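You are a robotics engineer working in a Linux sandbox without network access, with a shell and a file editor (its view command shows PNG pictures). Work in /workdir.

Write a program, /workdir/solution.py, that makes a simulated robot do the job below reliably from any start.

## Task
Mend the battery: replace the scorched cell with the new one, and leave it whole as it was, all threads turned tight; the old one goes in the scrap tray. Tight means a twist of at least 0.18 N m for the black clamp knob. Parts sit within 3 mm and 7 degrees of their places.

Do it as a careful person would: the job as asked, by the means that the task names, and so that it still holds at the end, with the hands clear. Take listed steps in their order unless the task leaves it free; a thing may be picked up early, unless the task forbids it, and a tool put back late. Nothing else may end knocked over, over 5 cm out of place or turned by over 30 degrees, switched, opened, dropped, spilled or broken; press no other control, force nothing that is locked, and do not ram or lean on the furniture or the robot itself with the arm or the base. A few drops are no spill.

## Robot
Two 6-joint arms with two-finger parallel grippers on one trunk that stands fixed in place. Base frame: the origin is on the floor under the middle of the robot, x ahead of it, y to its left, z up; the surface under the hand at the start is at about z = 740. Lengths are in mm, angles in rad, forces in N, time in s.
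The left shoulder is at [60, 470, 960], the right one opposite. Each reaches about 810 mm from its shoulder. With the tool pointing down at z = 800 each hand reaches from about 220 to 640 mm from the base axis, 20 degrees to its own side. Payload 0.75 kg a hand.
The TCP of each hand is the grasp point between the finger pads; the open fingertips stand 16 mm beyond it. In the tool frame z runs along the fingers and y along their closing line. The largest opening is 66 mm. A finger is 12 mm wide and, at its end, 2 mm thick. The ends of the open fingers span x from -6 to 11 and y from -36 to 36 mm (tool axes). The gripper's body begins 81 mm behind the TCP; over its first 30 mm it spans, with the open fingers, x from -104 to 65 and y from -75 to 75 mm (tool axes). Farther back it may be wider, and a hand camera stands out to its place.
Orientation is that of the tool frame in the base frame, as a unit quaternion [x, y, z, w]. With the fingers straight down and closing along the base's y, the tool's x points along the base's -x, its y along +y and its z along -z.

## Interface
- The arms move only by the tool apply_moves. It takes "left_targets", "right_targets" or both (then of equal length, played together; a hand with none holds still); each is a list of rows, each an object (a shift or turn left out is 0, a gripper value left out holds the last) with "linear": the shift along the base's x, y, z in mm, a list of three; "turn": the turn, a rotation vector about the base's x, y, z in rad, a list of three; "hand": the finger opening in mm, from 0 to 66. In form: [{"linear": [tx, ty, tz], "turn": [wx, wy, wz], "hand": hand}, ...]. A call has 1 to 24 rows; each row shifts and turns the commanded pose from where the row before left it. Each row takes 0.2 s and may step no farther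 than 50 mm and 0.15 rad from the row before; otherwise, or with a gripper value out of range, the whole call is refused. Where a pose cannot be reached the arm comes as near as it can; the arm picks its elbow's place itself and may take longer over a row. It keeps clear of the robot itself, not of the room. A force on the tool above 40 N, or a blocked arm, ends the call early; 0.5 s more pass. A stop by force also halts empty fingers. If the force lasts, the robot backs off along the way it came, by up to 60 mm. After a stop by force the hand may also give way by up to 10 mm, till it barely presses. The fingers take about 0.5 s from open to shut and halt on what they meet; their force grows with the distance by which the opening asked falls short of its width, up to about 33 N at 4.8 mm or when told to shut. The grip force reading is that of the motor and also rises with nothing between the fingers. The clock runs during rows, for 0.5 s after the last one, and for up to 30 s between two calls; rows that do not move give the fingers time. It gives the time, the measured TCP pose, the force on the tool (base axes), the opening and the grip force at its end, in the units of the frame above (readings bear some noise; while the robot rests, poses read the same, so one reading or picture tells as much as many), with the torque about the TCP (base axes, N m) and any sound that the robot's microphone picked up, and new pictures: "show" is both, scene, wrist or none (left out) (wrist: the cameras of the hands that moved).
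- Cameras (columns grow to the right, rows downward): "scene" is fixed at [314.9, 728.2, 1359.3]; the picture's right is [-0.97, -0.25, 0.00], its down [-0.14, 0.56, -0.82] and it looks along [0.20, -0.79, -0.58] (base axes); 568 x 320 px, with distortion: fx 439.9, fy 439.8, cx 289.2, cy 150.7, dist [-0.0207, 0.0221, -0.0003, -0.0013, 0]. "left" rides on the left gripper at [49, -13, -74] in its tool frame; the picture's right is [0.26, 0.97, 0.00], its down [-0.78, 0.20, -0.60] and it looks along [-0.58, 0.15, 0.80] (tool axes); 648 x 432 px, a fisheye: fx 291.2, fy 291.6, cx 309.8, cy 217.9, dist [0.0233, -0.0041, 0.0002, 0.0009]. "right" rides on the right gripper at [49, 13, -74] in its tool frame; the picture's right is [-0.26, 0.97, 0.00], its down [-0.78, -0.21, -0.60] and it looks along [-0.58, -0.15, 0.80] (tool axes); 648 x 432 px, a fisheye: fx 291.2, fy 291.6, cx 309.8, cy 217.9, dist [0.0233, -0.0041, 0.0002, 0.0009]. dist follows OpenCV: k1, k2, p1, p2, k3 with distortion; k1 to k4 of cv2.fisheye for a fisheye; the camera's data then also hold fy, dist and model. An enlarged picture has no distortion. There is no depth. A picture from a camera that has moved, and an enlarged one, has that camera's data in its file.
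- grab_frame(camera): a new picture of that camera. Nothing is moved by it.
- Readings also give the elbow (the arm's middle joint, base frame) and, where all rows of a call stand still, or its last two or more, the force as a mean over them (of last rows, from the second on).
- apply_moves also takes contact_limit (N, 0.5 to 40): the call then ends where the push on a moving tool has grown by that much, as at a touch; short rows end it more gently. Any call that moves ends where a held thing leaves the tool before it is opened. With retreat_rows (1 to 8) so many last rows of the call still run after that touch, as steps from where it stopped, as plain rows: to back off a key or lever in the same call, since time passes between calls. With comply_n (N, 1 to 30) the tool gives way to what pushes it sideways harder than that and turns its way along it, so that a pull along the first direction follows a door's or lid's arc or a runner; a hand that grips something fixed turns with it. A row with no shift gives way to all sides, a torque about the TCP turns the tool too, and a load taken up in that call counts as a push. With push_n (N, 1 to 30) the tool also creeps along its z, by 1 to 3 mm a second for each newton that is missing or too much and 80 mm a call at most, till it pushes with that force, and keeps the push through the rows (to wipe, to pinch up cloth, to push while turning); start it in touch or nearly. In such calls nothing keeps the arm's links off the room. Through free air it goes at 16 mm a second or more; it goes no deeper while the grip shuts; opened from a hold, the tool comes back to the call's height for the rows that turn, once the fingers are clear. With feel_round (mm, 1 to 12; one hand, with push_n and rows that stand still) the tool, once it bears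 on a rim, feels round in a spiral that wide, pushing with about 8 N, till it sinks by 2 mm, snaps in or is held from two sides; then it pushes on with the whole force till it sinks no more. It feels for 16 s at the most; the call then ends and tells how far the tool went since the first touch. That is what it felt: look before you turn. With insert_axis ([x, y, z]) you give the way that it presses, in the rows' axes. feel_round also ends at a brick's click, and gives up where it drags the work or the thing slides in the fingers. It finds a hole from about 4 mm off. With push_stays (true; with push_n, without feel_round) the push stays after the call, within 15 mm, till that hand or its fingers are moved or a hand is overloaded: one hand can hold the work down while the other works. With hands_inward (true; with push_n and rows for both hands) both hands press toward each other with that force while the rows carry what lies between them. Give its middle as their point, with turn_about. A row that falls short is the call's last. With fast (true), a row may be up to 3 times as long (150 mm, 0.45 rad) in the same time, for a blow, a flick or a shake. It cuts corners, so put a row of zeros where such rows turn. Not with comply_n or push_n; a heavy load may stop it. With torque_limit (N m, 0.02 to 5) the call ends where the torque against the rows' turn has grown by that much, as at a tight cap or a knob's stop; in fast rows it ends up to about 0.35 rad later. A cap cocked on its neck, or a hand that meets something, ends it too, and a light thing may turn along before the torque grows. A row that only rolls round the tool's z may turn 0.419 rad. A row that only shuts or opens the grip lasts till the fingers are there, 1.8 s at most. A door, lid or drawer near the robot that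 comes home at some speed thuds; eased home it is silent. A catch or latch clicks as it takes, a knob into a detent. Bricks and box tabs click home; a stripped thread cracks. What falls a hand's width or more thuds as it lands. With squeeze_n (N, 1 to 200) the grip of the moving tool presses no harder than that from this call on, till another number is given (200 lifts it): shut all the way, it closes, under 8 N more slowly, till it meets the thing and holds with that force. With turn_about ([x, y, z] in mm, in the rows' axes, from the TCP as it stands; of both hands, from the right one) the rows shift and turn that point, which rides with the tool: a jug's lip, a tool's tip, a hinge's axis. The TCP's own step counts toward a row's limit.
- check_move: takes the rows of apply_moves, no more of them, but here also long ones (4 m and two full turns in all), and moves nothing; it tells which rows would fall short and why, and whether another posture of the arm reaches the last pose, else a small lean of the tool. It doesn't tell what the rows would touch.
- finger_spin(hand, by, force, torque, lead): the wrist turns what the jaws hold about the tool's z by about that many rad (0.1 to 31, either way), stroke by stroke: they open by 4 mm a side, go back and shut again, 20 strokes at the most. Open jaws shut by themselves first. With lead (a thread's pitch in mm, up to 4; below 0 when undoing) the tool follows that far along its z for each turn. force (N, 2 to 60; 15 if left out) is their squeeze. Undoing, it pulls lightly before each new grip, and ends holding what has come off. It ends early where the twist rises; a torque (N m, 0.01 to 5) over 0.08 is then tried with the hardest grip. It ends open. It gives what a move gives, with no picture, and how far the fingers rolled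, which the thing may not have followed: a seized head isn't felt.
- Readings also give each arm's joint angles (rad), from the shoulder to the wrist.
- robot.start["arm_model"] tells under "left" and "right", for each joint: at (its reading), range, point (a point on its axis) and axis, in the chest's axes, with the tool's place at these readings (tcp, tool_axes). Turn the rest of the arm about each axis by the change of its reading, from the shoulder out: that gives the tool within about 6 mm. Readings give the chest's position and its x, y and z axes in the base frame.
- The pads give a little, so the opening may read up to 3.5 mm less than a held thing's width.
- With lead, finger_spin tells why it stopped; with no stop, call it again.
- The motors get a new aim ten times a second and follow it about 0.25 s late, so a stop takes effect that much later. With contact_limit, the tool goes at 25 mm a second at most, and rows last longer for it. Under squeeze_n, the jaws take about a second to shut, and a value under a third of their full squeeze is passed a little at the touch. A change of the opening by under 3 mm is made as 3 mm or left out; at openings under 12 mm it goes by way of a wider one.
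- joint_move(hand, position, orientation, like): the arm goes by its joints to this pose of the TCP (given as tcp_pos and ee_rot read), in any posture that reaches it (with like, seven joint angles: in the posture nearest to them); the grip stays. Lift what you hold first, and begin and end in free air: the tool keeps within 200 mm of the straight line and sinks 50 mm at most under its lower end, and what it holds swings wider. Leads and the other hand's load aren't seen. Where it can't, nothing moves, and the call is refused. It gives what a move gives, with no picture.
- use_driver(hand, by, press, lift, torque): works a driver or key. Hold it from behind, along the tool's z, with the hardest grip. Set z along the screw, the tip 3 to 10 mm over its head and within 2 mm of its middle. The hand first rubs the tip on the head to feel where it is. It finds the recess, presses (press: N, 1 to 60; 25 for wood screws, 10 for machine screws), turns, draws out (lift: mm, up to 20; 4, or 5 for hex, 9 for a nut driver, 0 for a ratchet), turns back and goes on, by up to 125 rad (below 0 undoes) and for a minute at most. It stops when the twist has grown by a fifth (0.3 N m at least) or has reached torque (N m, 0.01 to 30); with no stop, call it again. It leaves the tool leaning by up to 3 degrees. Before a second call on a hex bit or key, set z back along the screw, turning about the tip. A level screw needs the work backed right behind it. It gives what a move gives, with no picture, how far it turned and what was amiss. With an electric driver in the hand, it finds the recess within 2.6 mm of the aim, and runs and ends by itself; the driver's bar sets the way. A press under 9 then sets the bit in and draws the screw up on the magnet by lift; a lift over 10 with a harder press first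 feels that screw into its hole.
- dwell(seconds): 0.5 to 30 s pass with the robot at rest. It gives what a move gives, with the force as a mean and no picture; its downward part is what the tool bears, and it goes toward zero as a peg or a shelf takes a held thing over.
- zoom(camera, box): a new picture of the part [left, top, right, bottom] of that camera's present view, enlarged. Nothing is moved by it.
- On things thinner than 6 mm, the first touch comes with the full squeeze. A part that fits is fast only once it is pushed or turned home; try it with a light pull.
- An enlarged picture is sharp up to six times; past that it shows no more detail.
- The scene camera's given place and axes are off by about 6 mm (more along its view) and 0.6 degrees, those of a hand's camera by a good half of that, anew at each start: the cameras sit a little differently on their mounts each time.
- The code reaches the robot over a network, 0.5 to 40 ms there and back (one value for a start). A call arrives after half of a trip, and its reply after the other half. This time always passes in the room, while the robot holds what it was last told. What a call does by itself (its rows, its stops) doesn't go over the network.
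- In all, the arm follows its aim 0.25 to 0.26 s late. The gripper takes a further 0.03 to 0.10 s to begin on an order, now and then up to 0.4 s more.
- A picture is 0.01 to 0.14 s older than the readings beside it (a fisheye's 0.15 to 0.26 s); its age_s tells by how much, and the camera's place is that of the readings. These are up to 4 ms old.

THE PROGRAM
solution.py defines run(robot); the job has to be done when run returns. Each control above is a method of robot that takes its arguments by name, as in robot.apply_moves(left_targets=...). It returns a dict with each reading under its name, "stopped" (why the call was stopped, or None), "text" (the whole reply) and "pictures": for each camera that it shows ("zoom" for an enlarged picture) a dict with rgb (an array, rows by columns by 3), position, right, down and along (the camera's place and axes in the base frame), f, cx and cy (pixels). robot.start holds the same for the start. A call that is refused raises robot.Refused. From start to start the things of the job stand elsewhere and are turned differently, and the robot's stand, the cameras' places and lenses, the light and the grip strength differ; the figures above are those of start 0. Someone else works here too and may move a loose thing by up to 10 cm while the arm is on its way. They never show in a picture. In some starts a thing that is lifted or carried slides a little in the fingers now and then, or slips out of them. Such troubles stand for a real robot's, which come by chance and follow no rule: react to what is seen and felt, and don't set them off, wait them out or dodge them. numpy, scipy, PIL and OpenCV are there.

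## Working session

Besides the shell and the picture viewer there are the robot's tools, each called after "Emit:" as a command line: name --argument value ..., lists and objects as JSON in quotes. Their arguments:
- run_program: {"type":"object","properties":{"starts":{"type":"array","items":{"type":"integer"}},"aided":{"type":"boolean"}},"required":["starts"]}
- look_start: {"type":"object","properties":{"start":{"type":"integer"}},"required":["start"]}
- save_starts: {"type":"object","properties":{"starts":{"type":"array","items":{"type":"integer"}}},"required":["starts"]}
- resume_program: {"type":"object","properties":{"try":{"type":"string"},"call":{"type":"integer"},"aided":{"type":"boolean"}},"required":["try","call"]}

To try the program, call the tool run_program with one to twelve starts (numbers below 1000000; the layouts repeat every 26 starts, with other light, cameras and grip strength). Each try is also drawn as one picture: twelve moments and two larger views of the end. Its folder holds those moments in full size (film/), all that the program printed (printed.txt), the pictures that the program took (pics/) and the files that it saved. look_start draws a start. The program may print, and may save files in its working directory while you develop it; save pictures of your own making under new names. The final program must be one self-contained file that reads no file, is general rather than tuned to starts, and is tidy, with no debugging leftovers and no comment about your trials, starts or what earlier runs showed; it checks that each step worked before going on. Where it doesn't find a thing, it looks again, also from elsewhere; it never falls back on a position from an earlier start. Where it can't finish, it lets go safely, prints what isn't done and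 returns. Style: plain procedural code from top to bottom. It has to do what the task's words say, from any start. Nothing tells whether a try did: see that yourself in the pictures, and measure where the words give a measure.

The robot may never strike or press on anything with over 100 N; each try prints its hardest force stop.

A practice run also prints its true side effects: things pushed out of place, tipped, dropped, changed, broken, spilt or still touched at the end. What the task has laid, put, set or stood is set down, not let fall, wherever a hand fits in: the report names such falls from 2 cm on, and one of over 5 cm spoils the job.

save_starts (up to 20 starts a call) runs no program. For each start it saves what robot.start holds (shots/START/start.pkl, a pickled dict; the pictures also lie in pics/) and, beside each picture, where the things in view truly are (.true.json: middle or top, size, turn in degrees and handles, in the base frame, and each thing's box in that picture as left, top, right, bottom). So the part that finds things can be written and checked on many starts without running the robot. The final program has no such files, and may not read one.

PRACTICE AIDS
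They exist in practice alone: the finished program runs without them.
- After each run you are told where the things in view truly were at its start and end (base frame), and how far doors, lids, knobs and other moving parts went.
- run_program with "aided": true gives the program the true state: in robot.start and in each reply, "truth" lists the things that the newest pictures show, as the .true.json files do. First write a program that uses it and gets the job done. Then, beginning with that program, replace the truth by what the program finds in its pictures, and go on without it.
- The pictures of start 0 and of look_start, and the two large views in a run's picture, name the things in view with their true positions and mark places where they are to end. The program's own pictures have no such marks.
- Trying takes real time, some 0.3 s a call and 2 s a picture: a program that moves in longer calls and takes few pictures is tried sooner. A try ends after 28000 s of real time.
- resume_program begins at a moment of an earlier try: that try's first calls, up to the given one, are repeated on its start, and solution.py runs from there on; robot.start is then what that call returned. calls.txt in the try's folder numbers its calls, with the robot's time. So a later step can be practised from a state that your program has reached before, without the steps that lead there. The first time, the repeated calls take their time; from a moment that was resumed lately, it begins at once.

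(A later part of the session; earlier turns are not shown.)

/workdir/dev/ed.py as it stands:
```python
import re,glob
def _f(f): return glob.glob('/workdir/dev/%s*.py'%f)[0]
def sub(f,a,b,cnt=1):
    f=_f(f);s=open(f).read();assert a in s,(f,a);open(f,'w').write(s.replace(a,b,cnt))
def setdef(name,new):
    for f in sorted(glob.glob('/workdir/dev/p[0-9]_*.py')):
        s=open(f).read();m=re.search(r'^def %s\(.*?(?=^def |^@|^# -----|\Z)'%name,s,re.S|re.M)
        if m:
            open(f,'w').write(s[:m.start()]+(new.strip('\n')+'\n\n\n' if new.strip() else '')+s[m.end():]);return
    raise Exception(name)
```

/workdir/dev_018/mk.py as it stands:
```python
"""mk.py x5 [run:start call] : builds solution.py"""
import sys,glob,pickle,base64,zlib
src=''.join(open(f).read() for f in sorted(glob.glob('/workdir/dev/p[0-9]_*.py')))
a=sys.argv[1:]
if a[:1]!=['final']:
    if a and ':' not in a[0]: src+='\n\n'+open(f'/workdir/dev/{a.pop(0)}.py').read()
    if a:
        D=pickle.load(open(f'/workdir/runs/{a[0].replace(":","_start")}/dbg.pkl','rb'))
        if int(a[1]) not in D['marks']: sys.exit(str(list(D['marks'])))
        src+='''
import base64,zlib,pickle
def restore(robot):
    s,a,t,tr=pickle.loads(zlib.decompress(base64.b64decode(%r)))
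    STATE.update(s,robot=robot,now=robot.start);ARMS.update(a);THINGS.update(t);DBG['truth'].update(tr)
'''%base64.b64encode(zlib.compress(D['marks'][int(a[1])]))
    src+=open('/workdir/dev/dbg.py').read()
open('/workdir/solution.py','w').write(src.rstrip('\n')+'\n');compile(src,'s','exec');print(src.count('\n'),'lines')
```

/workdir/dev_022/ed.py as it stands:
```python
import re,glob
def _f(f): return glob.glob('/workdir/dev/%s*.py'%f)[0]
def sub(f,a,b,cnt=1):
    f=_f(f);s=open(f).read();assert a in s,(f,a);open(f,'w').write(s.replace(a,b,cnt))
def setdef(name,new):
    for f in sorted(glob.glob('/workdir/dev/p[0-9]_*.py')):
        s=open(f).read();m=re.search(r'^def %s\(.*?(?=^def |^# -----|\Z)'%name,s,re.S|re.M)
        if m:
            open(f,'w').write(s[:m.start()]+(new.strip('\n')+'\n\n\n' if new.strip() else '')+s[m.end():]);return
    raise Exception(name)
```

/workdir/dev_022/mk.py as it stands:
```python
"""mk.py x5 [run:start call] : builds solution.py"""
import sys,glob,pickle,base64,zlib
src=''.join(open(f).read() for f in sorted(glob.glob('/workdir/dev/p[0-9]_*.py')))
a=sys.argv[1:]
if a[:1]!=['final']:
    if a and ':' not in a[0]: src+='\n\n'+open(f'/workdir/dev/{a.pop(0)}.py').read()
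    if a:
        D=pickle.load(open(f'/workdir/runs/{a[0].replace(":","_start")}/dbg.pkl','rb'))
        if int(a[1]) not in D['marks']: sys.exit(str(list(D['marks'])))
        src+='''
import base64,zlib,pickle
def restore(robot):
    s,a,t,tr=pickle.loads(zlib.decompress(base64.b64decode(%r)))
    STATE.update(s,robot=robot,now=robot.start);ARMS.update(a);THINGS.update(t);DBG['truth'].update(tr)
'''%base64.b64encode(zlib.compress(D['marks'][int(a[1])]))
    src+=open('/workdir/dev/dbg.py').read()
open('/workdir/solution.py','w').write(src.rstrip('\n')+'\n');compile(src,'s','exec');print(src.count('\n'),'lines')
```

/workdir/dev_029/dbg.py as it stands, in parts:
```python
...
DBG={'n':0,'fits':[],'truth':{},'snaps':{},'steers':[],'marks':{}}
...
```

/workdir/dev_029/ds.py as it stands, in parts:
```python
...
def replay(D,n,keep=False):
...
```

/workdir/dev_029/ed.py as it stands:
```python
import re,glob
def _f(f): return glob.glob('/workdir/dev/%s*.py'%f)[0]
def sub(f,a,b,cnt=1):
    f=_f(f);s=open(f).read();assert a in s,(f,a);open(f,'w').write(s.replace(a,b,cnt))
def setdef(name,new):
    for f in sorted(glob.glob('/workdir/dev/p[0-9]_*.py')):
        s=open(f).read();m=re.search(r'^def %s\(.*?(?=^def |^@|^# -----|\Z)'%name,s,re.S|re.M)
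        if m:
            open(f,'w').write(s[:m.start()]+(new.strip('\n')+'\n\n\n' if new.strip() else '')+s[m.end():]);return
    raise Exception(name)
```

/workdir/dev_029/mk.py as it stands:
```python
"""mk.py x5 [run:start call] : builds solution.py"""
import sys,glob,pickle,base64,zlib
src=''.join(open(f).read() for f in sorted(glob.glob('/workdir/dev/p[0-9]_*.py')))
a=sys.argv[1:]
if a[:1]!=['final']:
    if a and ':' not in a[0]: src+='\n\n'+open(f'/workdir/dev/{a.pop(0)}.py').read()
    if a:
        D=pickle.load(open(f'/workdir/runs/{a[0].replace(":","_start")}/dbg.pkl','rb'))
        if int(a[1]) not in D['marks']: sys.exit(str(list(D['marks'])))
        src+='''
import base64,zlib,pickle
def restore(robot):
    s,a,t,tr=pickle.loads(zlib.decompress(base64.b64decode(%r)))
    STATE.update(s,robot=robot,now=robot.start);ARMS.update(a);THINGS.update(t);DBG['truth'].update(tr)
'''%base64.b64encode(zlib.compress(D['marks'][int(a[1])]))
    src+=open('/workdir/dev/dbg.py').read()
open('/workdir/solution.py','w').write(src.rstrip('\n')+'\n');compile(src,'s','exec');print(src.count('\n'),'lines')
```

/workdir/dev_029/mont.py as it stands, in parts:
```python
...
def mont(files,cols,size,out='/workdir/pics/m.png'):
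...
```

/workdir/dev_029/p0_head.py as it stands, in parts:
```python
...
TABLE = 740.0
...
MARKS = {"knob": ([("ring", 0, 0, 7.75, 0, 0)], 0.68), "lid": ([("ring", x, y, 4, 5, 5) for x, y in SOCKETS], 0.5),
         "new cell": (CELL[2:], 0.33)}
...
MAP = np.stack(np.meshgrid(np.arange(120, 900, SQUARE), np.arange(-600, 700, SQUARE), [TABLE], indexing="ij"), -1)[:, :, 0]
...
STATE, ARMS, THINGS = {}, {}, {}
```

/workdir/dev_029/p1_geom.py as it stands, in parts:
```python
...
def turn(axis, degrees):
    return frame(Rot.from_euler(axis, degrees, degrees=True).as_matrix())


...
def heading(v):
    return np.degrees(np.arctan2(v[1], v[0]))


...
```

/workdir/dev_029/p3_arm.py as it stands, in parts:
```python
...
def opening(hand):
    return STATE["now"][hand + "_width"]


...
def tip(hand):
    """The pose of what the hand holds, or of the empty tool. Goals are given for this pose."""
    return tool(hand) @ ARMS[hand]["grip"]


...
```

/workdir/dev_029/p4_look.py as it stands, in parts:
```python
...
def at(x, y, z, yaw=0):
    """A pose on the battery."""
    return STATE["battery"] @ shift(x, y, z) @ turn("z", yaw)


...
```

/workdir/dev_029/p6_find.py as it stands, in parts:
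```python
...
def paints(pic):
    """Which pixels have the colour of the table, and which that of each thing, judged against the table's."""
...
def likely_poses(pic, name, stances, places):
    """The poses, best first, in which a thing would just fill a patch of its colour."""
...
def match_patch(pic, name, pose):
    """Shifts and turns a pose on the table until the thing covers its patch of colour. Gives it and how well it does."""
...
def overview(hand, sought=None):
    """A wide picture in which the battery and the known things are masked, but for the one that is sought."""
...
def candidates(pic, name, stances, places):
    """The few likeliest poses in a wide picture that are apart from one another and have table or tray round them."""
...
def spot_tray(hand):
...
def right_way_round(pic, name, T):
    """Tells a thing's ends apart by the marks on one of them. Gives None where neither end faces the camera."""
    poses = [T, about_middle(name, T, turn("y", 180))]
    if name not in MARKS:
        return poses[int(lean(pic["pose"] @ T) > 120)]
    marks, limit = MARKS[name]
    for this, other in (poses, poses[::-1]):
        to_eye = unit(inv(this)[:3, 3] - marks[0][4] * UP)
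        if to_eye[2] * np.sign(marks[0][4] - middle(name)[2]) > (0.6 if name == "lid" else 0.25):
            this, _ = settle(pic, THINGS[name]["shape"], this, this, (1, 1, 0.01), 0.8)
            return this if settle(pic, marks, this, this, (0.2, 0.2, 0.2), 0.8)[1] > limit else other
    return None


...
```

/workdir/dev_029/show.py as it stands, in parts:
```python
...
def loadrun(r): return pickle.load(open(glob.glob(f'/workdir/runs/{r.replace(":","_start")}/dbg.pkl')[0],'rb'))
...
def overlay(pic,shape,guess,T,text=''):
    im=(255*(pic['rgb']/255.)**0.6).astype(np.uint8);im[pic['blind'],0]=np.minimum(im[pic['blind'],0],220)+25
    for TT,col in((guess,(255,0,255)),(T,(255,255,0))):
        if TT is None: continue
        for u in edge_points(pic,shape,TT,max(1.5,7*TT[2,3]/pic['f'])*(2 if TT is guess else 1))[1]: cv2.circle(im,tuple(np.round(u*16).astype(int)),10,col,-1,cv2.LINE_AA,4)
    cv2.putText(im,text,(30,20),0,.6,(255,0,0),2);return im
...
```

```bash
cd /workdir; dev/sm 030
```

```text
== 030_start60/printed.txt
The battery is mended.
F0.4 F0.3 F0.39 F0.39 F0.35 
== 030_start61/printed.txt
Mishap: the lid has slipped out of the fingers.
   not sighted lid 155 0.66
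Mishap: the lid has slipped out of the fingers.
The battery is mended.
F0.33 F0.33 F0.44 T0.03 
== 030_start62/printed.txt
The battery is mended.
F0.33 F0.46 F0.44 F0.39 
== 030_start63/printed.txt
The battery is mended.
F0.3 F0.44 F0.41 F0.49 F0.45 
== 030_start64/printed.txt
The battery is mended.
F0.39 F0.49 T0.06 T0.01 
== 030_start65/printed.txt
The battery is mended.
F0.36 F0.27 T0.09 T0.06 F0.42 
== 030_start66/printed.txt
   not sighted new cell 238 0.87
Mishap: the lid has slipped out of the fingers.
The battery is mended.
F0.34 F0.4 F0.42 F0.45 
== 030_start67/printed.txt
The battery is mended.
F0.32 F0.48 T0.01 T0.04 
== 030_start68/printed.txt
The battery is mended.
F0.3 F0.45 F0.37 F0.36 F0.38 
== 030_start69/printed.txt
Mishap: the scorched cell isn't in the tray.
The battery is mended.
F0.41 F0.32 F0.48 T0.01 
== 030_start70/printed.txt
   not sighted lid 236 0.41
The battery is mended.
F0.38 F0.38 F0.35 T0.05 
== 030_start71/printed.txt
Mishap: the scorched cell isn't in the tray.
Mishap: the scorched cell isn't in the tray.
   not sighted lid 322 0.24
The battery is mended.
F0.35 F0.51 F0.38 F0.4 
```

```bash
cd /workdir; W=140 dev/lg 030:69 '>> fetch ..old' 22 '^       st|^     fit|^     error|^  go_ex|sight_batt'; echo; W=175 dev/lg 030:61 '>> insert.*call 4' 200 '^       st|^     fit|^     error|^  go_ex|sight_batt|^  roll|close_on' | tail -34 | cut -c1-110
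```

```text
>> fetch ['old cell', 'left'] call 180 t 265.9 real 434
 travel [] 180+1 -> [-14.3 -119.7 79.3] ax [-1.6 2. ] yaw -44.6 F [-4.8, 5.8, -0.2] Mz 0.07 w 17.1 lead [-5 1 -28 0 10 1]
 spot_tray [] 182+1 -> True [-14. -119.8 78.6] ax [-1.4 1.9] yaw -44.6 F [-4.8, 5.8, -0.2] Mz 0.07 w 17.1 lead [-5 1 -28 0 10 1]
 travel [] 183+1 -> [-13.9 -119.8 47.2] ax [-0.8 0.9] yaw -44.9 F [-8.6, 9.5, 0.2] Mz 0.03 w 17.1 lead [-2 -9 -21 0 2 -2]
 spot_tray [] 185+1 -> False [-13.8 -119.9 47.1] ax [-0.7 0.9] yaw -44.9 F [-8.6, 9.5, 0.2] Mz 0.03 w 17.1 lead [-2 -9 -21 0 2 -2]
>> find ['left', 'tray'] call 186 t 273.9 real 451
 travel [] 186+1 -> [-160.4 -5.8 232.6] ax [-9.7 3.4] yaw -22.6 F [3.7, -6.2, 0.8] Mz -0.03 w 17.1 lead [-1 -25 -8 3 2 -1]
 spot_tray [] 187+1 -> True [-160.4 -5.8 232.6] ax [-9.7 3.4] yaw -22.6 F [3.7, -6.2, 0.8] Mz -0.03 w 17.1 lead [-1 -25 -8 3 2 -1]
 spot ['tray'] 187+1 -> True [-160.4 -5.8 232.6] ax [-9.7 3.4] yaw -22.6 F [3.7, -6.2, 0.8] Mz -0.03 w 17.1 lead [-1 -25 -8 3 2 -1]
 at [460. -52.73 740. ] 68 lean 0
>> fetch ['old cell', 'left'] call 188 t 279.1 real 459
 travel [] 188+1 -> [-18.8 -121.1 73.6] ax [-1.2 1.2] yaw -45.0 F [-9.0, 10.0, -1.5] Mz 0.06 w 17.1 lead [7 -6 -32 -4 9 5]
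 spot_tray [] 190+1 -> True [-19. -120.9 73.7] ax [-1.2 1.2] yaw -45.0 F [-9.0, 10.0, -1.5] Mz 0.06 w 17.1 lead [7 -6 -32 -4 9 5]
 travel [] 191+1 -> [-18. -121.2 48.8] ax [-0.7 0.8] yaw -45.0 F [-3.7, 5.4, 0.8] Mz -0.01 w 17.1 lead [6 1 -37 -2 19 4]
 spot_tray [] 193+1 -> False [-17.9 -121.2 48.6] ax [-0.7 0.7] yaw -45.0 F [-3.7, 5.4, 0.8] Mz -0.01 w 17.1 lead [6 1 -37 -2 19 4]
>> find ['left', 'tray'] call 194 t 286.7 real 476
 travel [] 194+1 -> [-159.1 -3. 231.1] ax [-9.6 3.4] yaw -22.7 F [4.3, -6.8, 0.7] Mz -0.05 w 16.8 lead [-8 -20 -19 4 9 -9]
 spot_tray [] 195+1 -> True [-159.1 -3. 231.1] ax [-9.6 3.4] yaw -22.7 F [4.3, -6.8, 0.7] Mz -0.05 w 16.8 lead [-8 -20 -19 4 9 -9]
 spot ['tray'] 195+1 -> True [-159.1 -3. 231.1] ax [-9.6 3.4] yaw -22.7 F [4.3, -6.8, 0.7] Mz -0.05 w 16.8 lead [-8 -20 -19 4 9 -9]
 at [459.23 -51.26 740. ] 68 lean 0
>> fetch ['old cell', 'left'] call 196 t 291.9 real 483
 travel [] 196+1 -> [-18.6 -120.5 72.3] ax [-0.8 0.9] yaw -45.0 F [-7.4, 8.4, -0.4] Mz 0.03 w 16.8 lead [5 -21 -6 -1 -4 3]

 knob_height [] 467+1 -> 5.22 [-1. -2.4 113.1] ax [0.2 0.1] yaw 89.7 F [7.5, -4.6, -1.7] Mz -0.06 w 39.2 lead 
 stroke [-4.5, 0.3] 468+9 -> (False, 0.09) [-0.9 -1.8 115. ] ax [0.3 -0.1] yaw -268.7 F [8.4, -5.6, -0.5] Mz -
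 knob_height [] 477+1 -> 4.13 [-1.1 -1.8 114.5] ax [0.1 0.1] yaw -269.3 F [8.4, -5.6, -0.5] Mz -0.07 w 39.4 le
 stroke [-4.5, 0.3] 478+6 -> (False, 0.08) [0.4 -2.6 112.2] ax [0.5 -0.1] yaw -269.3 F [4.6, -3.7, 1.6] Mz -0.
 knob_height [] 484+1 -> 3.95 [0.2 -2.7 111.4] ax [0.4 -0.2] yaw -269.6 F [4.6, -3.7, 1.6] Mz -0.06 w 39.2 lea
 stroke [-4.5, 0.3] 485+8 -> (False, 0.09) [0.6 -3.5 112.7] ax [0.2 -0.2] yaw -269.4 F [4.9, -3.2, 0.3] Mz -0.
 knob_height [] 493+1 -> 3.05 [1.2 -3.4 113.4] ax [0. -0.2] yaw -269.5 F [4.9, -3.2, 0.3] Mz -0.07 w 39.2 lead
 stroke [-4.5, 0.3] 494+8 -> (False, 0.08) [-2.5 -1.1 114.6] ax [0.9 -0.4] yaw -269.3 F [-3.4, 3.6, -2.7] Mz -
 knob_height [] 502+1 -> 2.36 [-3.3 -1.3 116.2] ax [1.5 -0.5] yaw -269.4 F [-3.4, 3.6, -2.7] Mz -0.05 w 39.4 l
 rise [4] 509+1 -> [-1.6 2.3 108.2] ax [-0.9 1. ] yaw -166.4 F [0.5, -0.6, -2.3] Mz 0.08 w 39.2 lead [5 -25 -2
 stroke [-4.5, 0.3] 503+8 -> (False, 0.12) [-0.5 1.5 109.8] ax [-0.8 0.8] yaw -269.3 F [9.3, -8.0, -0.1] Mz -0
 knob_height [] 511+1 -> 2.28 [-0. 1. 109.1] ax [-0.4 0.7] yaw -269.4 F [9.3, -8.0, -0.1] Mz -0.06 w 39.2 lead
 # 514 apply_moves stopped in row 15 (left hand): the torque grew by the amount asked; the commanded pose is n
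 stroke [-4.5, 0.3] 512+5 -> (True, 0.17) [0.8 2. 115. ] ax [-0.2 0.7] yaw -269.4 F [-4.9, 4.9, 0.3] Mz -0.07 
 knob_height [] 517+1 -> 0.67 [1.3 2.2 115. ] ax [-0.8 0.8] yaw -269.9 F [-4.9, 4.9, 0.3] Mz -0.07 w 39.2 lead
 stroke [-0.4, 0.03] 518+8 -> (False, 0.33) [2.7 -0.6 106.2] ax [0.9 -0.9] yaw 89.9 F [5.6, -4.4, 0.3] Mz -0.0
 knob_height [] 526+1 -> 0.83 [2. -0.3 105. ] ax [0.9 -0.9] yaw -269.9 F [5.6, -4.4, 0.3] Mz -0.08 w 39.2 lead
 stroke [-0.4, 0.03] 527+11 -> (False, 0.33) [1.5 0.5 104.6] ax [-0.1 0.4] yaw -269.3 F [9.4, -7.2, -0.7] Mz -
 knob_height [] 538+1 -> 1.04 [1.3 0.8 104.5] ax [0.1 0.3] yaw -269.7 F [9.4, -7.2, -0.7] Mz -0.04 w 39.4 lead
 stroke [-0.4, 0.03] 539+6 -> (False, 0.44) [-1.8 -0.3 105.2] ax [-0.4 0.7] yaw -269.2 F [3.2, -2.2, -2.5] Mz 
 knob_height [] 545+1 -> 1.08 [-1.4 -0.6 106.2] ax [-0.2 0.8] yaw -269.4 F [3.2, -2.2, -2.5] Mz -0.05 w 39.4 l
 # 548 apply_moves stopped in row 12 (left hand): the torque grew by the amount asked; the commanded pose is n
 stroke [-0.4, 0.03] 546+5 -> (True, 0.03) [0.2 -0.4 111.9] ax [0.4 0.7] yaw -269.4 F [-5.6, 4.7, -0.5] Mz -0.
 knob_height [] 551+1 -> 1.15 [0.8 -0.6 114. ] ax [0.3 0.7] yaw -269.4 F [-5.6, 4.7, -0.5] Mz -0.05 w 39.2 lea
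>> check_scrap ['left'] call 552 t 839.3 real 1157
 rise [40] 553+1 -> [3. -2.4 156. ] ax [1.6 -0.5] yaw -268.2 F [0.2, 0.0, -3.2] Mz 0.0 w 47.2 lead [-5 -53 12 
>> find ['left', 'tray'] call 554 t 843.5 real 1158
 travel [66] 554+1 -> [-31.9 -59.6 152. ] ax [9.7 -9.6] yaw -43.9 F [9.3, -8.8, -1.1] Mz 0.05 w 65.9 lead [-4 
 spot_tray [] 555+1 -> True [-31.9 -59.6 152. ] ax [9.7 -9.6] yaw -43.9 F [9.3, -8.8, -1.1] Mz 0.05 w 65.9 lea
 spot ['tray'] 555+1 -> True [-31.9 -59.6 152. ] ax [9.7 -9.6] yaw -43.9 F [9.3, -8.8, -1.1] Mz 0.05 w 65.9 le
 at [605.2 -57.62 740. ] 111 lean 0
>> leave ['left'] call 557 t 848.7 real 1164
>> leave ['right'] call 558 t 853.1 real 1166
The battery is mended.
```

```bash
cd /workdir; for s in 60 61 62 63 64 65 66 67 68 69 70 71; do f=runs/030_start$s/printed.txt; echo $s $(grep -c '^  stroke \[4.5' $f) $(grep -c '^  stroke \[-4.5' $f) $(grep -m1 -o 'stopped in row [0-9]*' $f) h $(grep '^  knob_height' $f | tail -3 | awk '{print $5}') trayfail $(grep -c 'spot_tray.*False' $f) spotfail $(grep -c '  spot .*False' $f) $(grep -A1 ">> pick_up.*knob" $f | grep -o 'yaw.*'); done; cat dev/ds.py
```

```text
60 10 9 stopped in row 3 h 0.58 0.79 1.01 trayfail 0 spotfail 0 yaw -6 tilt 0
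61 10 8 stopped in row 20 h 1.04 1.08 1.15 trayfail 1 spotfail 1 yaw -7 tilt 0
62 10 8 stopped in row 15 h 0.46 0.5 0.56 trayfail 0 spotfail 0 yaw -56 tilt 0
63 10 8 stopped in row 15 h 0.0 0.0 0.11 trayfail 4 spotfail 4 yaw -2 tilt 0
64 10 8 stopped in row 15 h 0.65 0.85 0.97 trayfail 0 spotfail 0 yaw -28 tilt 0
65 10 8 stopped in row 15 h 0.03 0.15 0.26 trayfail 0 spotfail 3 yaw -13 tilt 0
66 10 8 stopped in row 5 h 0.68 0.69 0.7 trayfail 1 spotfail 1 yaw -24 tilt 0
67 10 8 stopped in row 15 h 0.23 0.42 0.47 trayfail 0 spotfail 1 yaw -34 tilt 0
68 10 8 stopped in row 15 h 0.0 0.07 0.17 trayfail 0 spotfail 0 yaw -33 tilt 0
69 10 8 stopped in row 15 h 0.0 0.05 0.06 trayfail 6 spotfail 2 yaw 1 tilt 0
70 10 8 stopped in row 15 h 0.77 0.24 0.32 trayfail 1 spotfail 1 yaw 7 tilt 0
71 10 8 stopped in row 15 h 0.82 0.94 0.95 trayfail 15 spotfail 0 yaw -19 tilt 0
import re,glob,sys
sys.path.insert(0,'/workdir/dev')
from show import *
exec(''.join(open(f).read() for f in sorted(glob.glob('/workdir/dev/p[0-9]_*.py'))))
TRUE={'knob':'black clamp knob','lid':'blue contact lid','old cell':'scorched cell','new cell':'new cell'}
def cases(run='022'):
    for st in sorted(int(f.split('start')[1]) for f in glob.glob(f'/workdir/runs/{run}_start*')):
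        D=loadrun(f'{run}:{st}')
        for m in re.finditer(r'!! view (\w+) (\d+)',open(f'/workdir/runs/{run}_start{st}/printed.txt').read()):
            yield st,D,m[1].replace('_',' '),int(m[2])
def replay(D,n,keep=False):
    s=D['snaps'][n];h=s['hand'];p=picture(D,n)
    if not keep:
        ARMS[h]=pickle.loads(pickle.dumps(s['arm']));THINGS.clear();THINGS.update(pickle.loads(pickle.dumps(s['things'])))
        STATE.update(D['state']);STATE.update(now=s['now'],battery=s['battery'])
        ARMS[h].setdefault('base',np.eye(4));ARMS[h].setdefault('lens',(291.2,[309.8,217.9],np.array([648,432])))
        for k,t in THINGS.items(): t['shape']=PARTS[k][0]
    class R:
        def zoom(self,**k): return dict(pictures=dict(zoom=p))
    STATE['robot']=R();time.sleep=lambda t:0
    return h,s
if __name__=='__main__':
    ims={}
    for st,D,name,n in cases():
        ims.setdefault((name,st),[]).append(overlay(picture(D,n),None,None,None,f'{st}:{n}'))
    L=[v[min(1,len(v)-1)] for k,v in sorted(ims.items())];print(len(L),L[0].shape)
    mont(L,7,260)
```

```bash
cd /workdir; for s in 61 62; do f=runs/030_start$s/printed.txt; grep -m1 '^  let_go' $f | cut -c1-90;  grep -A14 ">> pick_up.*knob" $f | grep -E 'lean|travel' | cut -c1-90; done; cat > dev/t15.py <<'E'
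from ds import *
import ds
ims=[]
for st in range(60,72):
    txt=open(f'/workdir/runs/030_start{st}/printed.txt').read();ns=[int(n)+1 for n in re.findall(r'spot_tray \[\] (\d+)\+1 -> False',txt)]
    if not ns: continue
    D=loadrun(f'030:{st}')
    for n in ns[:3]:
        h,s=replay(D,n);pic=overview(h,'tray');places=MAP[norm(MAP - at(0, 0, 0)[:3, 3], axis=2) < 420];S=[turn("z", yaw) for yaw in range(0, 180, 15)]
        L=likely_poses(pic,'tray',S,places);c=candidates(pic,'tray',S,places)
        print(st,n,len(L),len(c),[round(match_patch(pic,'tray',p)[1],2) for p in c or L[:1]],round(pic['pose'][2,3]-TABLE))
        im=overlay(pic,None,None,None,f'{st}:{n}');cv2.drawContours(im,cv2.findContours(paints(pic)['tray'].astype(np.uint8),1,1)[0],-1,(255,255,0),2);ims.append(im)
mont(ims,5,330)
E
python3 dev/t15.py
```

```text
  let_go [] 119+3 ->  [-136.2  -60.4   25.5] ax [0.3 0.4] yaw -52.7 F [3.1, -3.9, 0.0] Mz 
   lean 0 at [391.  54. 743.] tool yaw -7 tilt 0
  travel [39] 421+1 ->  [-135.7  -60.5   90.9] ax [ 0.1 -0.7] yaw -59.0 F [-0.6, 0.8, 1.7]
  let_go [] 126+3 ->  [-122.9   83.4   21.9] ax [ 1.2 -1.1] yaw -94.7 F [-0.3, 1.0, 0.8] M
   lean 0 at [392. 239. 741.] tool yaw -56 tilt 0
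  travel [39] 270+1 ->  [-121.6   82.9   88.9] ax [ 0.6 -0.5] yaw -90.2 F [0.7, 0.3, 3.0] 
61 22 2226 1 [np.float64(0.85)] 338
63 19 2123 1 [np.float64(0.83)] 344
63 22 2707 1 [np.float64(0.85)] 340
63 25 0 0 [] 342
66 19 2073 1 [np.float64(0.85)] 350
69 22 2023 1 [np.float64(0.86)] 343
69 186 2211 1 [np.float64(0.76)] 165
69 194 2159 1 [np.float64(0.74)] 166
70 442 1967 1 [np.float64(0.7)] 216
71 156 683 1 [np.float64(0.81)] 163
71 164 538 1 [np.float64(0.8)] 159
71 172 471 1 [np.float64(0.79)] 159
```

View /workdir/pics/m.png

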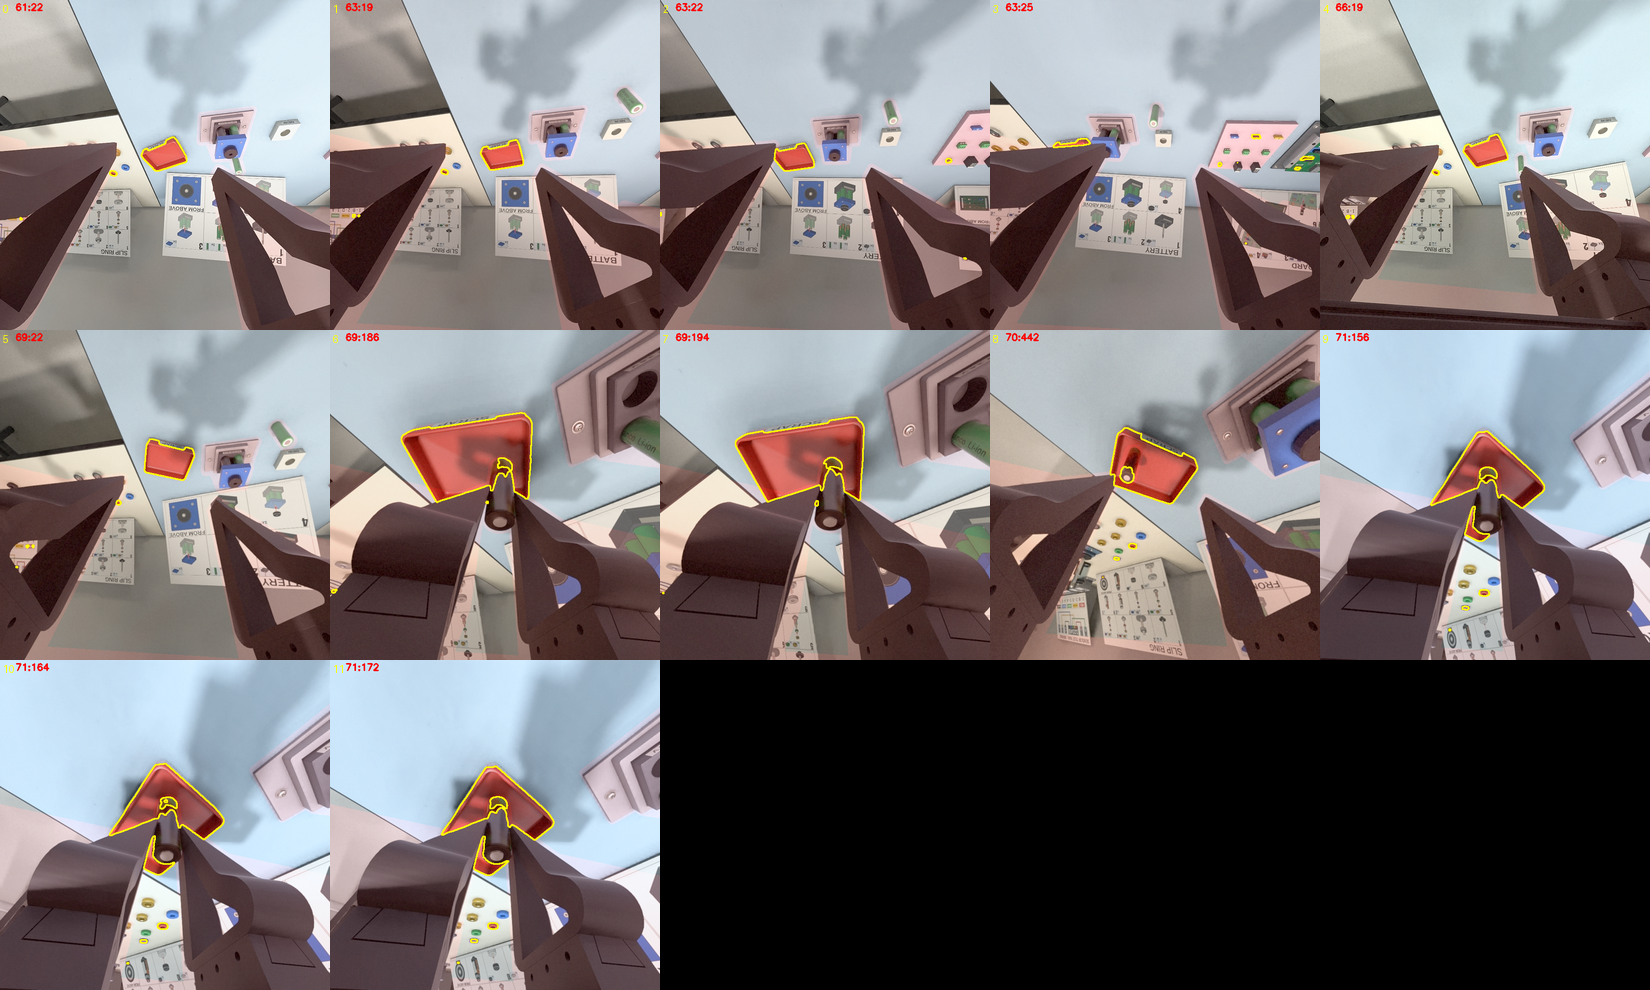

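```bash
cd /workdir; for s in 61 62 64; do f=runs/030_start$s/printed.txt; grep '^  knob_height' $f | head -12 | awk '{printf "%s ",$5}'; grep '^  stroke' $f | head -10 | sed 's/.*, \([0-9.]*\)).*/\1/' | tr '\n' ' '; echo; done; grep -h '^   #' runs/030_*/printed.txt | grep -v 'torque grew' | cut -c1-200 | head; cd dev; python3 - <<'E'
from ed import *
setdef('spot_tray','''def spot_tray(hand):
    pic, last = overview(hand, "tray"), THINGS["tray"]["pose"]
    places = MAP[norm(MAP - at(0, 0, 0)[:3, 3], axis=2) < 420]
    for pose in candidates(pic, "tray", [turn("z", yaw) for yaw in range(0, 180, 15)], places):
        guesses = [pose @ turn("z", yaw) for yaw in range(0, 180, 45)] + [last] * (last is not None)
        pose, share = max((match_patch(pic, "tray", guess) for guess in guesses), key=itemgetter(1))
        if share > 0.8:
            THINGS["tray"]["pose"] = pose
            return True
    return False
''')
E
cat > t15.py <<'E'
from ds import *
import ds
_m=ds.match_patch;S=[]
def mp(*a): r=_m(*a);S.append(r[1]);return r
ds.match_patch=mp
for st in range(60,72):
    txt=open(f'/workdir/runs/030_start{st}/printed.txt').read();ns=[int(n)+1 for n in re.findall(r'spot_tray \[\] (\d+)\+1 ->',txt)]
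    D=loadrun(f'030:{st}');o=[]
    for n in ns[:7]+ns[7:][-2:]:
        h,s=replay(D,n);S.clear();ok=spot_tray(h);p=THINGS['tray']['pose']
        o.append(f"{max(S):.2f}({(p-at(0,0,0))[0,3]:.0f},{(p-at(0,0,0))[1,3]:.0f},{heading(p[:3,0])%180:.0f})" if ok else f'NO{max(S+[0]):.2f}')
    print(st,*o)
E
time python3 t15.py
```

```text
0.47 0.9 1.39 2.52 3.21 3.98 4.47 5.83 5.84 6.19 6.11 5.86 0.02 0.06 0.11 0.09 0.1 0.07 0.11 0.12 0.06 0.03 
0.61 0.84 1.31 2.08 2.5 3.6 4.12 4.93 5.67 6.6 6.06 5.93 0.08 0.09 0.08 0.09 0.14 0.08 0.08 0.1 0.07 0.08 
0.47 1.21 1.89 2.34 2.92 3.57 4.79 5.27 6.24 6.33 6.61 6.4 0.12 0.14 0.15 0.1 0.08 0.11 0.12 0.11 0.11 0.1 
   # 141 apply_moves stopped in row 20 (left hand): the held thing left the tool; the commanded pose is now the measured one ['heard: thud']
   # 233 apply_moves stopped in row 8 (left hand): the held thing left the tool; the commanded pose is now the measured one []
   # 334 apply_moves stopped in row 5 (left hand): the held thing left the tool; the commanded pose is now the measured one []
60 0.87(127,-11,98) 0.97(118,-18,103) 0.96(120,-18,103) 0.91(121,-17,102)
61 0.85(81,-166,112) 0.94(75,-172,110) 0.99(75,-170,112) 0.95(79,-167,111) 0.93(79,-175,111)
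62 0.89(-39,-140,64) 0.99(-41,-138,63) 0.98(-38,-140,63) 0.90(-36,-140,65)
63 0.84(85,-146,99) 0.85(84,-150,97) NO0.00 0.85(84,-151,97) 0.87(91,-151,102) 0.96(88,-143,100) 0.93(87,-145,100) 0.89(84,-148,98)
64 0.90(-58,-143,86) 0.98(-61,-147,86) 0.97(-59,-147,85) 0.92(-58,-151,87)
65 0.88(4,-161,109) 0.98(0,-161,109) 0.98(0,-161,110) 0.93(0,-160,108)
66 0.85(66,-164,105) 0.91(59,-169,103) 0.97(60,-163,105) 0.97(62,-163,105) 0.92(66,-167,106)
67 0.87(117,-85,92) 0.94(112,-88,93) 0.93(113,-87,94) 0.90(109,-90,95)
68 0.87(1,-152,86) 0.97(-2,-152,85) 0.97(-1,-152,85) 0.92(-2,-154,86)
69 0.87(-14,-155,68) 0.87(-12,-157,70) 0.96(-9,-160,69) 0.98(-11,-157,68) 0.87(-10,-158,68) 0.98(-11,-157,68) 0.97(-10,-158,68) 0.98(-11,-157,68) 0.90(-9,-155,69)
70 0.88(-23,-162,30) 0.96(-22,-163,29) 0.97(-21,-164,29) 0.90(-20,-164,28) 0.93(-20,-158,29)
71 0.89(-56,-169,98) 0.98(-58,-171,97) 0.97(-58,-171,97) 0.90(-49,-173,98) 0.98(-58,-171,97) 0.97(-58,-171,97) 0.90(-50,-173,98) 0.97(-58,-171,97) 0.94(-54,-173,97)
real	0m21.392s
user	0m21.176s
sys	0m0.348s
```

```bash
cd /workdir; ls runs/030_start61 runs/030_start61/film; W=130 dev/lg 030:61 '>> lift_knob' 16 '^       st|^     fit|^     error|^  go_ex|sight_batt';  W=130 dev/lg 030:61 '>> fit_knob' 22 '^       st|^     fit|^     error|^  go_ex|sight_batt'
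```

```text
runs/030_start61:
calls.txt
dbg.pkl
film
film.png
pics
printed.txt
solution.py

runs/030_start61/film:
00_0s.png
01_52s.png
02_78s.png
03_117s.png
04_164s.png
05_204s.png
06_284s.png
07_354s.png
08_492s.png
09_677s.png
10_751s.png
11_853s.png
>> lift_knob ['left'] call 102 t 159.0 real 285
 close_on ['knob'] 103+1 -> [-0.3 -0. 113. ] ax [0.6 -0.2] yaw -167.1 F [-3.4, 2.4, 0.2] Mz 0.08 w 26.2 lead [-5 -25 1 -2 -6 4]
 roll [2.25] 104+1 -> [-0.8 -0.5 112.9] ax [0.9 -0.1] yaw -40.1 F [-0.9, 1.9, 0.1] Mz -0.48 w 26.2 lead [-2 -19 -11 -8 3 -26]
 close_on ['knob'] 105+1 -> [-0.8 -0.5 112.9] ax [0.9 -0.1] yaw -39.8 F [-0.3, 1.5, 0.2] Mz -0.54 w 26.2 lead [-2 -19 -11 -8 3 -20
 lid_level [] 106+1 -> 811.83 [-1.6 0.6 91.4] ax [-1.6 0.2] yaw -40.1 F [-0.3, 1.5, 0.2] Mz -0.54 w 26.2 lead [-2 -19 -11 -8 3 -20
 rise [7] 107+1 -> [-0.6 -1.7 104.1] ax [-1.7 0.7] yaw -39.3 F [-2.7, 2.1, -1.8] Mz -0.04 w 26.2 lead [-2 -39 0 -1 -9 -9]
 lid_level [] 108+1 -> 810.53 [-0.6 -1.7 104.3] ax [-1.9 0.8] yaw -39.3 F [-2.7, 2.1, -1.8] Mz -0.04 w 26.2 lead [-2 -39 0 -1 -9 -
 rise [15] 110+1 -> [1.8 -4.2 129.2] ax [-2.7 1.5] yaw -38.8 F [0.8, 0.6, -1.4] Mz -0.08 w 26.2 lead [-2 -35 4 -2 -9 -2]
>> fetch ['knob', 'left'] call 111 t 169.1 real 305
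>> put_aside ['left', 'left'] call 111 t 169.1 real 305
 travel [] 111+1 -> [-137.6 -56.3 71.4] ax [0.2 -0.7] yaw -52.5 F [6.1, -7.0, -1.1] Mz -0.07 w 26.2 lead [-1 -36 -5 -5 3 0]
>> set_down ['left'] call 115 t 174.6 real 316
 lower [] 116+3 -> 2.14 [-136.7 -61.1 2.1] ax [-0.5 0.7] yaw -52.9 F [2.8, -6.2, 6.5] Mz 0.04 w 26.2 lead [6 -18 5 3 -4 6]
 let_go [] 119+3 -> [-136.2 -60.4 25.5] ax [0.3 0.4] yaw -52.7 F [3.1, -3.9, 0.0] Mz 0.05 w 39.2 lead [6 -19 -8 -1 9 6]
 rise [0] 122+1 -> [-133.9 -60.9 62. ] ax [0.4 0.7] yaw -52.2 F [0.0, 0.3, -3.3] Mz -0.09 w 39.2 lead [3 -41 -12 -1 2 -3]
>> remove_lid ['left'] call 124 t 186.6 real 331
>> fit_knob ['left'] call 421 t 626.1 real 910
>> fetch ['knob', 'left'] call 421 t 626.1 real 910
>> pick_up ['left', 'knob'] call 421 t 626.1 real 910
 lean 0 at [391. 54. 743.] tool yaw -7 tilt 0
 travel [39] 421+1 -> [-135.7 -60.5 90.9] ax [0.1 -0.7] yaw -59.0 F [-0.6, 0.8, 1.7] Mz 0.03 w 38.9 lead [-4 -9 -3 6 -3 0]
 close_on ['knob'] 430+1 -> [-137.6 -61.7 23.3] ax [-0.3 -0. ] yaw -59.9 F [1.3, -2.2, 0.6] Mz 0.08 w 26.1 lead [5 -26 3 0 -5 2]
 rise [15] 431+1 -> [-138.1 -61.1 14.4] ax [0.2 -0.1] yaw -59.2 F [1.9, -2.8, -2.8] Mz -0.12 w 26.1 lead [5 -42 -8 3 2 -3]
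 travel [] 433+1 -> [-1.3 -0.2 126.4] ax [-0.7 0.5] yaw -38.7 F [-10.5, 8.4, -1.0] Mz -0.09 w 26.1 lead [2 -6 -27 -1 7 -9]
>> insert ['left', 5.0] call 434 t 645.8 real 931
 lower [5.0, -4] 438+4 -> 0.84 [-0.4 0. 90.8] ax [0.3 -0.4] yaw -38.0 F [6.1, -5.5, 5.9] Mz 0.03 w 26.1 lead [0 -18 -1 1 -3 -1]
 roll [-2.25, 0.2] 442+1 -> [-0.2 -0.3 90.6] ax [0.4 -1.3] yaw -166.0 F [6.5, -6.7, 7.1] Mz 0.13 w 26.1 lead [1 -18 -1 0 0 14]
 let_go [] 443+3 -> [-0.9 0.1 112.3] ax [-0.2 1. ] yaw -167.1 F [0.9, -0.5, 0.2] Mz 0.01 w 39.0 lead [1 -15 -15 0 7 5]
 roll [4.5] 446+1 -> [-2.3 0.8 108.8] ax [-0.6 1.3] yaw 89.6 F [-5.6, 4.2, -0.9] Mz -0.05 w 39.0 lead [2 -20 -17 -1 5 -13]
 knob_height [] 447+1 -> 5.86 [-1.4 1.2 108. ] ax [-1.3 0.8] yaw -269.7 F [-5.6, 4.2, -0.9] Mz -0.05 w 39.0 lead [2 -20 -17 -1 5 -
 close_on ['knob'] 454+1 -> [-0.5 0.5 110.4] ax [0.6 -0.1] yaw -268.6 F [12.5, -9.2, 1.1] Mz -0.01 w 26.2 lead [-2 -37 1 0 -1 1]
 roll [-4.5, 0.3] 455+1 -> [-2.1 0.3 111.3] ax [0.5 -0.1] yaw -165.9 F [6.0, -4.2, -3.4] Mz 0.06 w 26.2 lead [-1 -32 -8 2 0 10]
 roll [4.5] 457+1 -> [-2. -0.6 112.4] ax [0.5 -0.2] yaw -269.5 F [7.8, -7.0, -0.2] Mz -0.11 w 39.2 lead [0 -33 -1 2 -4 -14]
 stroke [-4.5, 0.3] 448+10 -> (False, 0.06) [-2. -0.6 112.4] ax [0.5 -0.2] yaw -269.5 F [7.8, -7.0, -0.2] Mz -0.11 w 39.2 lead [0 
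 knob_height [] 458+1 -> 5.61 [-2.4 -0. 112.2] ax [0.7 -0.9] yaw -269.6 F [7.8, -7.0, -0.2] Mz -0.11 w 39.2 lead [0 -33 -1 2 -4 -1
 close_on ['knob'] 463+1 -> [0. -0.6 112.5] ax [-0.2 0.3] yaw -269.1 F [12.7, -8.6, -0.4] Mz 0.04 w 26.2 lead [-5 -42 2 0 -6 4]
 roll [-4.5, 0.3] 464+1 -> [-1.1 -1.3 117. ] ax [-0.2 0.3] yaw -166.9 F [-2.2, 3.0, -1.7] Mz 0.1 w 26.2 lead [-2 -36 6 -1 -16 8]
 roll [4.5] 466+1 -> [-1.4 -2.2 112.5] ax [-0.1 0. ] yaw 89.7 F [7.5, -4.6, -1.7] Mz -0.06 w 39.2 lead [-2 -35 -11 2 4 -14]
```

```bash
cd /workdir; grep -E '^  roll \[[0-9].* w 2[0-9]' runs/0{18,19,22,30}_*/printed.txt | awk '{for(i=1;i<=NF;i++) if($i=="Mz"&&($(i+1)<-0.2||$(i+1)>0.2)) print}' | sed 's/  */ /g' | cut -c1-150; grep -cE '^  roll \[[0-9].* w 2[0-9]' runs/0{18,19,22,30}_*/printed.txt | awk -F: '{s+=$2}END{print s}'; grep -h '^  lid_level' runs/030_*/printed.txt | awk '{if(NR%2)a=$5;else printf "%.1f ",$5-a}'; echo;  W=150 dev/lg 030:61 'stroke .4.5. 8[0-9]' 14 '^       st|^     fit|^     error|sight_batt'; grep -B3 -A6 'not sighted' runs/030_start66/printed.txt | sed 's/  */ /g'| cut -c1-140
```

```text
runs/030_start61/printed.txt: roll [2.25] 104+1 -> [ -0.8 -0.5 112.9] ax [ 0.9 -0.1] yaw -40.1 F [-0.9, 1.9, 0.1] Mz -0.48 w 26.2 lead [ -2 -19 -11 -8
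475
-1.2 -1.3 -0.4 0.1 -0.0 -0.1 -0.1 -0.1 -0.4 0.2 -0.1 -0.1 
 stroke [4.5] 85+4 -> (False, 0.12) [-0. -0.3 112.2] ax [-0.1 0.2] yaw -167.4 F [-6.9, 4.9, -0.7] Mz 0.03 w 39.0 lead [-3 -25 -2 -2 -9 17]
 knob_height [] 89+1 -> 5.84 [-0.7 -0. 112.6] ax [0.2 0.3] yaw -166.9 F [-6.9, 4.9, -0.7] Mz 0.03 w 39.0 lead [-3 -25 -2 -2 -9 17]
 close_on ['knob'] 90+1 -> [0.1 -0.2 112.4] ax [0.5 -0.1] yaw -167.4 F [9.1, -6.6, 4.4] Mz 0.07 w 26.4 lead [-4 -18 -14 1 5 6]
 roll [4.5, 0.41] 91+1 -> [-0.2 0.3 113.9] ax [0.4 0.2] yaw 89.6 F [-5.7, 5.1, -0.8] Mz -0.06 w 26.4 lead [-3 -21 -4 -4 -8 -7]
 roll [-4.5] 93+1 -> [-0.2 -0.3 108. ] ax [0.2 0.2] yaw -166.9 F [9.1, -6.4, 0.1] Mz 0.03 w 39.4 lead [-3 -30 -6 0 2 15]
 stroke [4.5] 90+4 -> (False, 0.06) [-0.2 -0.3 108. ] ax [0.2 0.2] yaw -166.9 F [9.1, -6.4, 0.1] Mz 0.03 w 39.4 lead [-3 -30 -6 0 2 15]
 knob_height [] 94+1 -> 6.19 [-0.6 0.1 107.2] ax [0.3 -0.2] yaw -166.7 F [9.1, -6.4, 0.1] Mz 0.03 w 39.4 lead [-3 -30 -6 0 2 15]
 go_exactly [0.9, 1.5] 95+2 -> [-0.3 -0.2 112.1] ax [0.4 -0.3] yaw -167.1 F [8.2, -5.0, -0.4] Mz 0.07 w 39.4 lead [-4 -28 -6 -1 2 7]
 close_on ['knob'] 97+1 -> [-0.8 0.6 112.3] ax [0.4 0. ] yaw -167.1 F [-5.2, 4.4, 0.2] Mz 0.07 w 26.2 lead [-3 -27 -6 -5 -2 8]
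 roll [4.5, 0.41] 98+1 -> [-0.1 0.4 113.9] ax [0.4 -0.3] yaw 89.4 F [0.8, 0.4, -0.6] Mz -0.03 w 26.2 lead [-4 -25 -6 -2 -1 -17]
 roll [-4.5] 100+1 -> [-0.9 0.9 113.6] ax [0.3 -0.1] yaw -166.9 F [-7.5, 5.4, -1.3] Mz 0.06 w 39.2 lead [-4 -24 -8 -2 -4 11]
 stroke [4.5] 95+6 -> (False, 0.03) [-0.9 0.9 113.6] ax [0.3 -0.1] yaw -166.9 F [-7.5, 5.4, -1.3] Mz 0.06 w 39.2 lead [-4 -24 -8 -2 -4 11]
 knob_height [] 101+1 -> 6.11 [-0.7 0.9 115. ] ax [0.3 -0. ] yaw -166.7 F [-7.5, 5.4, -1.3] Mz 0.06 w 39.2 lead [-4 -24 -8 -2 -4 11]
>> lift_knob ['left'] call 102 t 159.0 real 285
 lean 180 at [585. 2. 802.] tool yaw 7 tilt 30
 travel [30] 235+2 -> [ 81.7 -31.7 94.1] ax [ 23.4 -16.1] yaw -34.6 F [-6.2, 6.4, 1.4] Mz 0.04 w 30.1 lead [ -3 -12 -15 0 -4 4]
 fit 238 111 cell 0.87 [-1.14 0.01 0.44] [-0.02 -0.39 -0. ]
 not sighted new cell 238 0.87
 st 239 T [ 0. 0. 30.] [0. 0. 0.] > [-3.6 -0.6 -1.6] lead [ -4 -45 -8 -3 -4 4] slack [ -4 -15 -8] Fz -2.9
 rise [30] 238+1 -> [ 84.8 -33.7 125.8] ax [ 23.7 -16.2] yaw -34.5 F [3.5, -2.7, -2.9] Mz 0.06 w 30.1 lead [ -4 -45 -8 -3 -4 4]
>> find ['left', 'new cell'] call 239 t 368.6 real 573
 travel [66] 239+1 -> [ 30.1 10.8 154.5] ax [10.5 -9.6] yaw -41.9 F [8.7, -9.3, -0.7] Mz 0.09 w 66.0 lead [ 6 -41 2 2 2 0]
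 fit 242 112 cell0 0.92 [-0.18 0.25 -0.96] [ 0.83 0.94 -0. ]
 fit 242 113 cell 0.9 [ 0.5 -0.43 0.35] [-0.59 -0.69 -0. ]
```

```bash
cd /workdir/dev; python3 - <<'E'
from ed import *
sub('p6','''    """Tells a thing's ends apart by the marks on one of them. Gives None where neither end faces the camera."""''','''    """Tells a thing's ends apart by the marks on one of them. Gives None where neither end faces the camera.

    From too far to see the marks, the thing is taken to be the right way up until it is seen from nearer.
    """''')
sub('p6','if name not in MARKS:','if name not in MARKS or norm(T[:3, 3]) > 330:')
E
cat > x10.py <<'E'
_job=run
def run(robot):
    global play_rows
    seed=int(abs(robot.start['left_tcp_pos'][0])*1000);rng=np.random.default_rng(seed)
    names=list(rng.choice(['knob','lid','new cell','knob2','lid2','old cell'],2,replace=False));wait={str(n):int(rng.choice([1,2,2,3,3,4,5,6])) for n in names};print('!! plan',wait)
    _pr=play_rows
    def play_rows(hand,steps,width=None,**o):
        n=ARMS[hand]['holds']
        if n in('knob','lid') and THINGS['new cell']['seat']: n+='2'
        if n in wait and width is None and not o:
            wait[n]-=1
            if wait[n]<=0:
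                del wait[n];steps=list(steps);k=int(rng.integers(1,len(steps)+1))
                _pr(hand,steps[:k]);print('!! fake slip',n,DBG['n'],(inv(at(0,0,0))@tip(hand))[:3,3].round())
                _pr(hand,[np.zeros(6)]*2,min(66,opening(hand)+9));ARMS[hand]['sure']=False
                _pr(hand,[np.zeros(6)],0)
                return _pr(hand,steps[k:]+[np.zeros(6)])
        return _pr(hand,steps,width,**o)
    _job(robot)
E
cd ..; python3 dev/mk.py x10
```

```text
1892 lines
```

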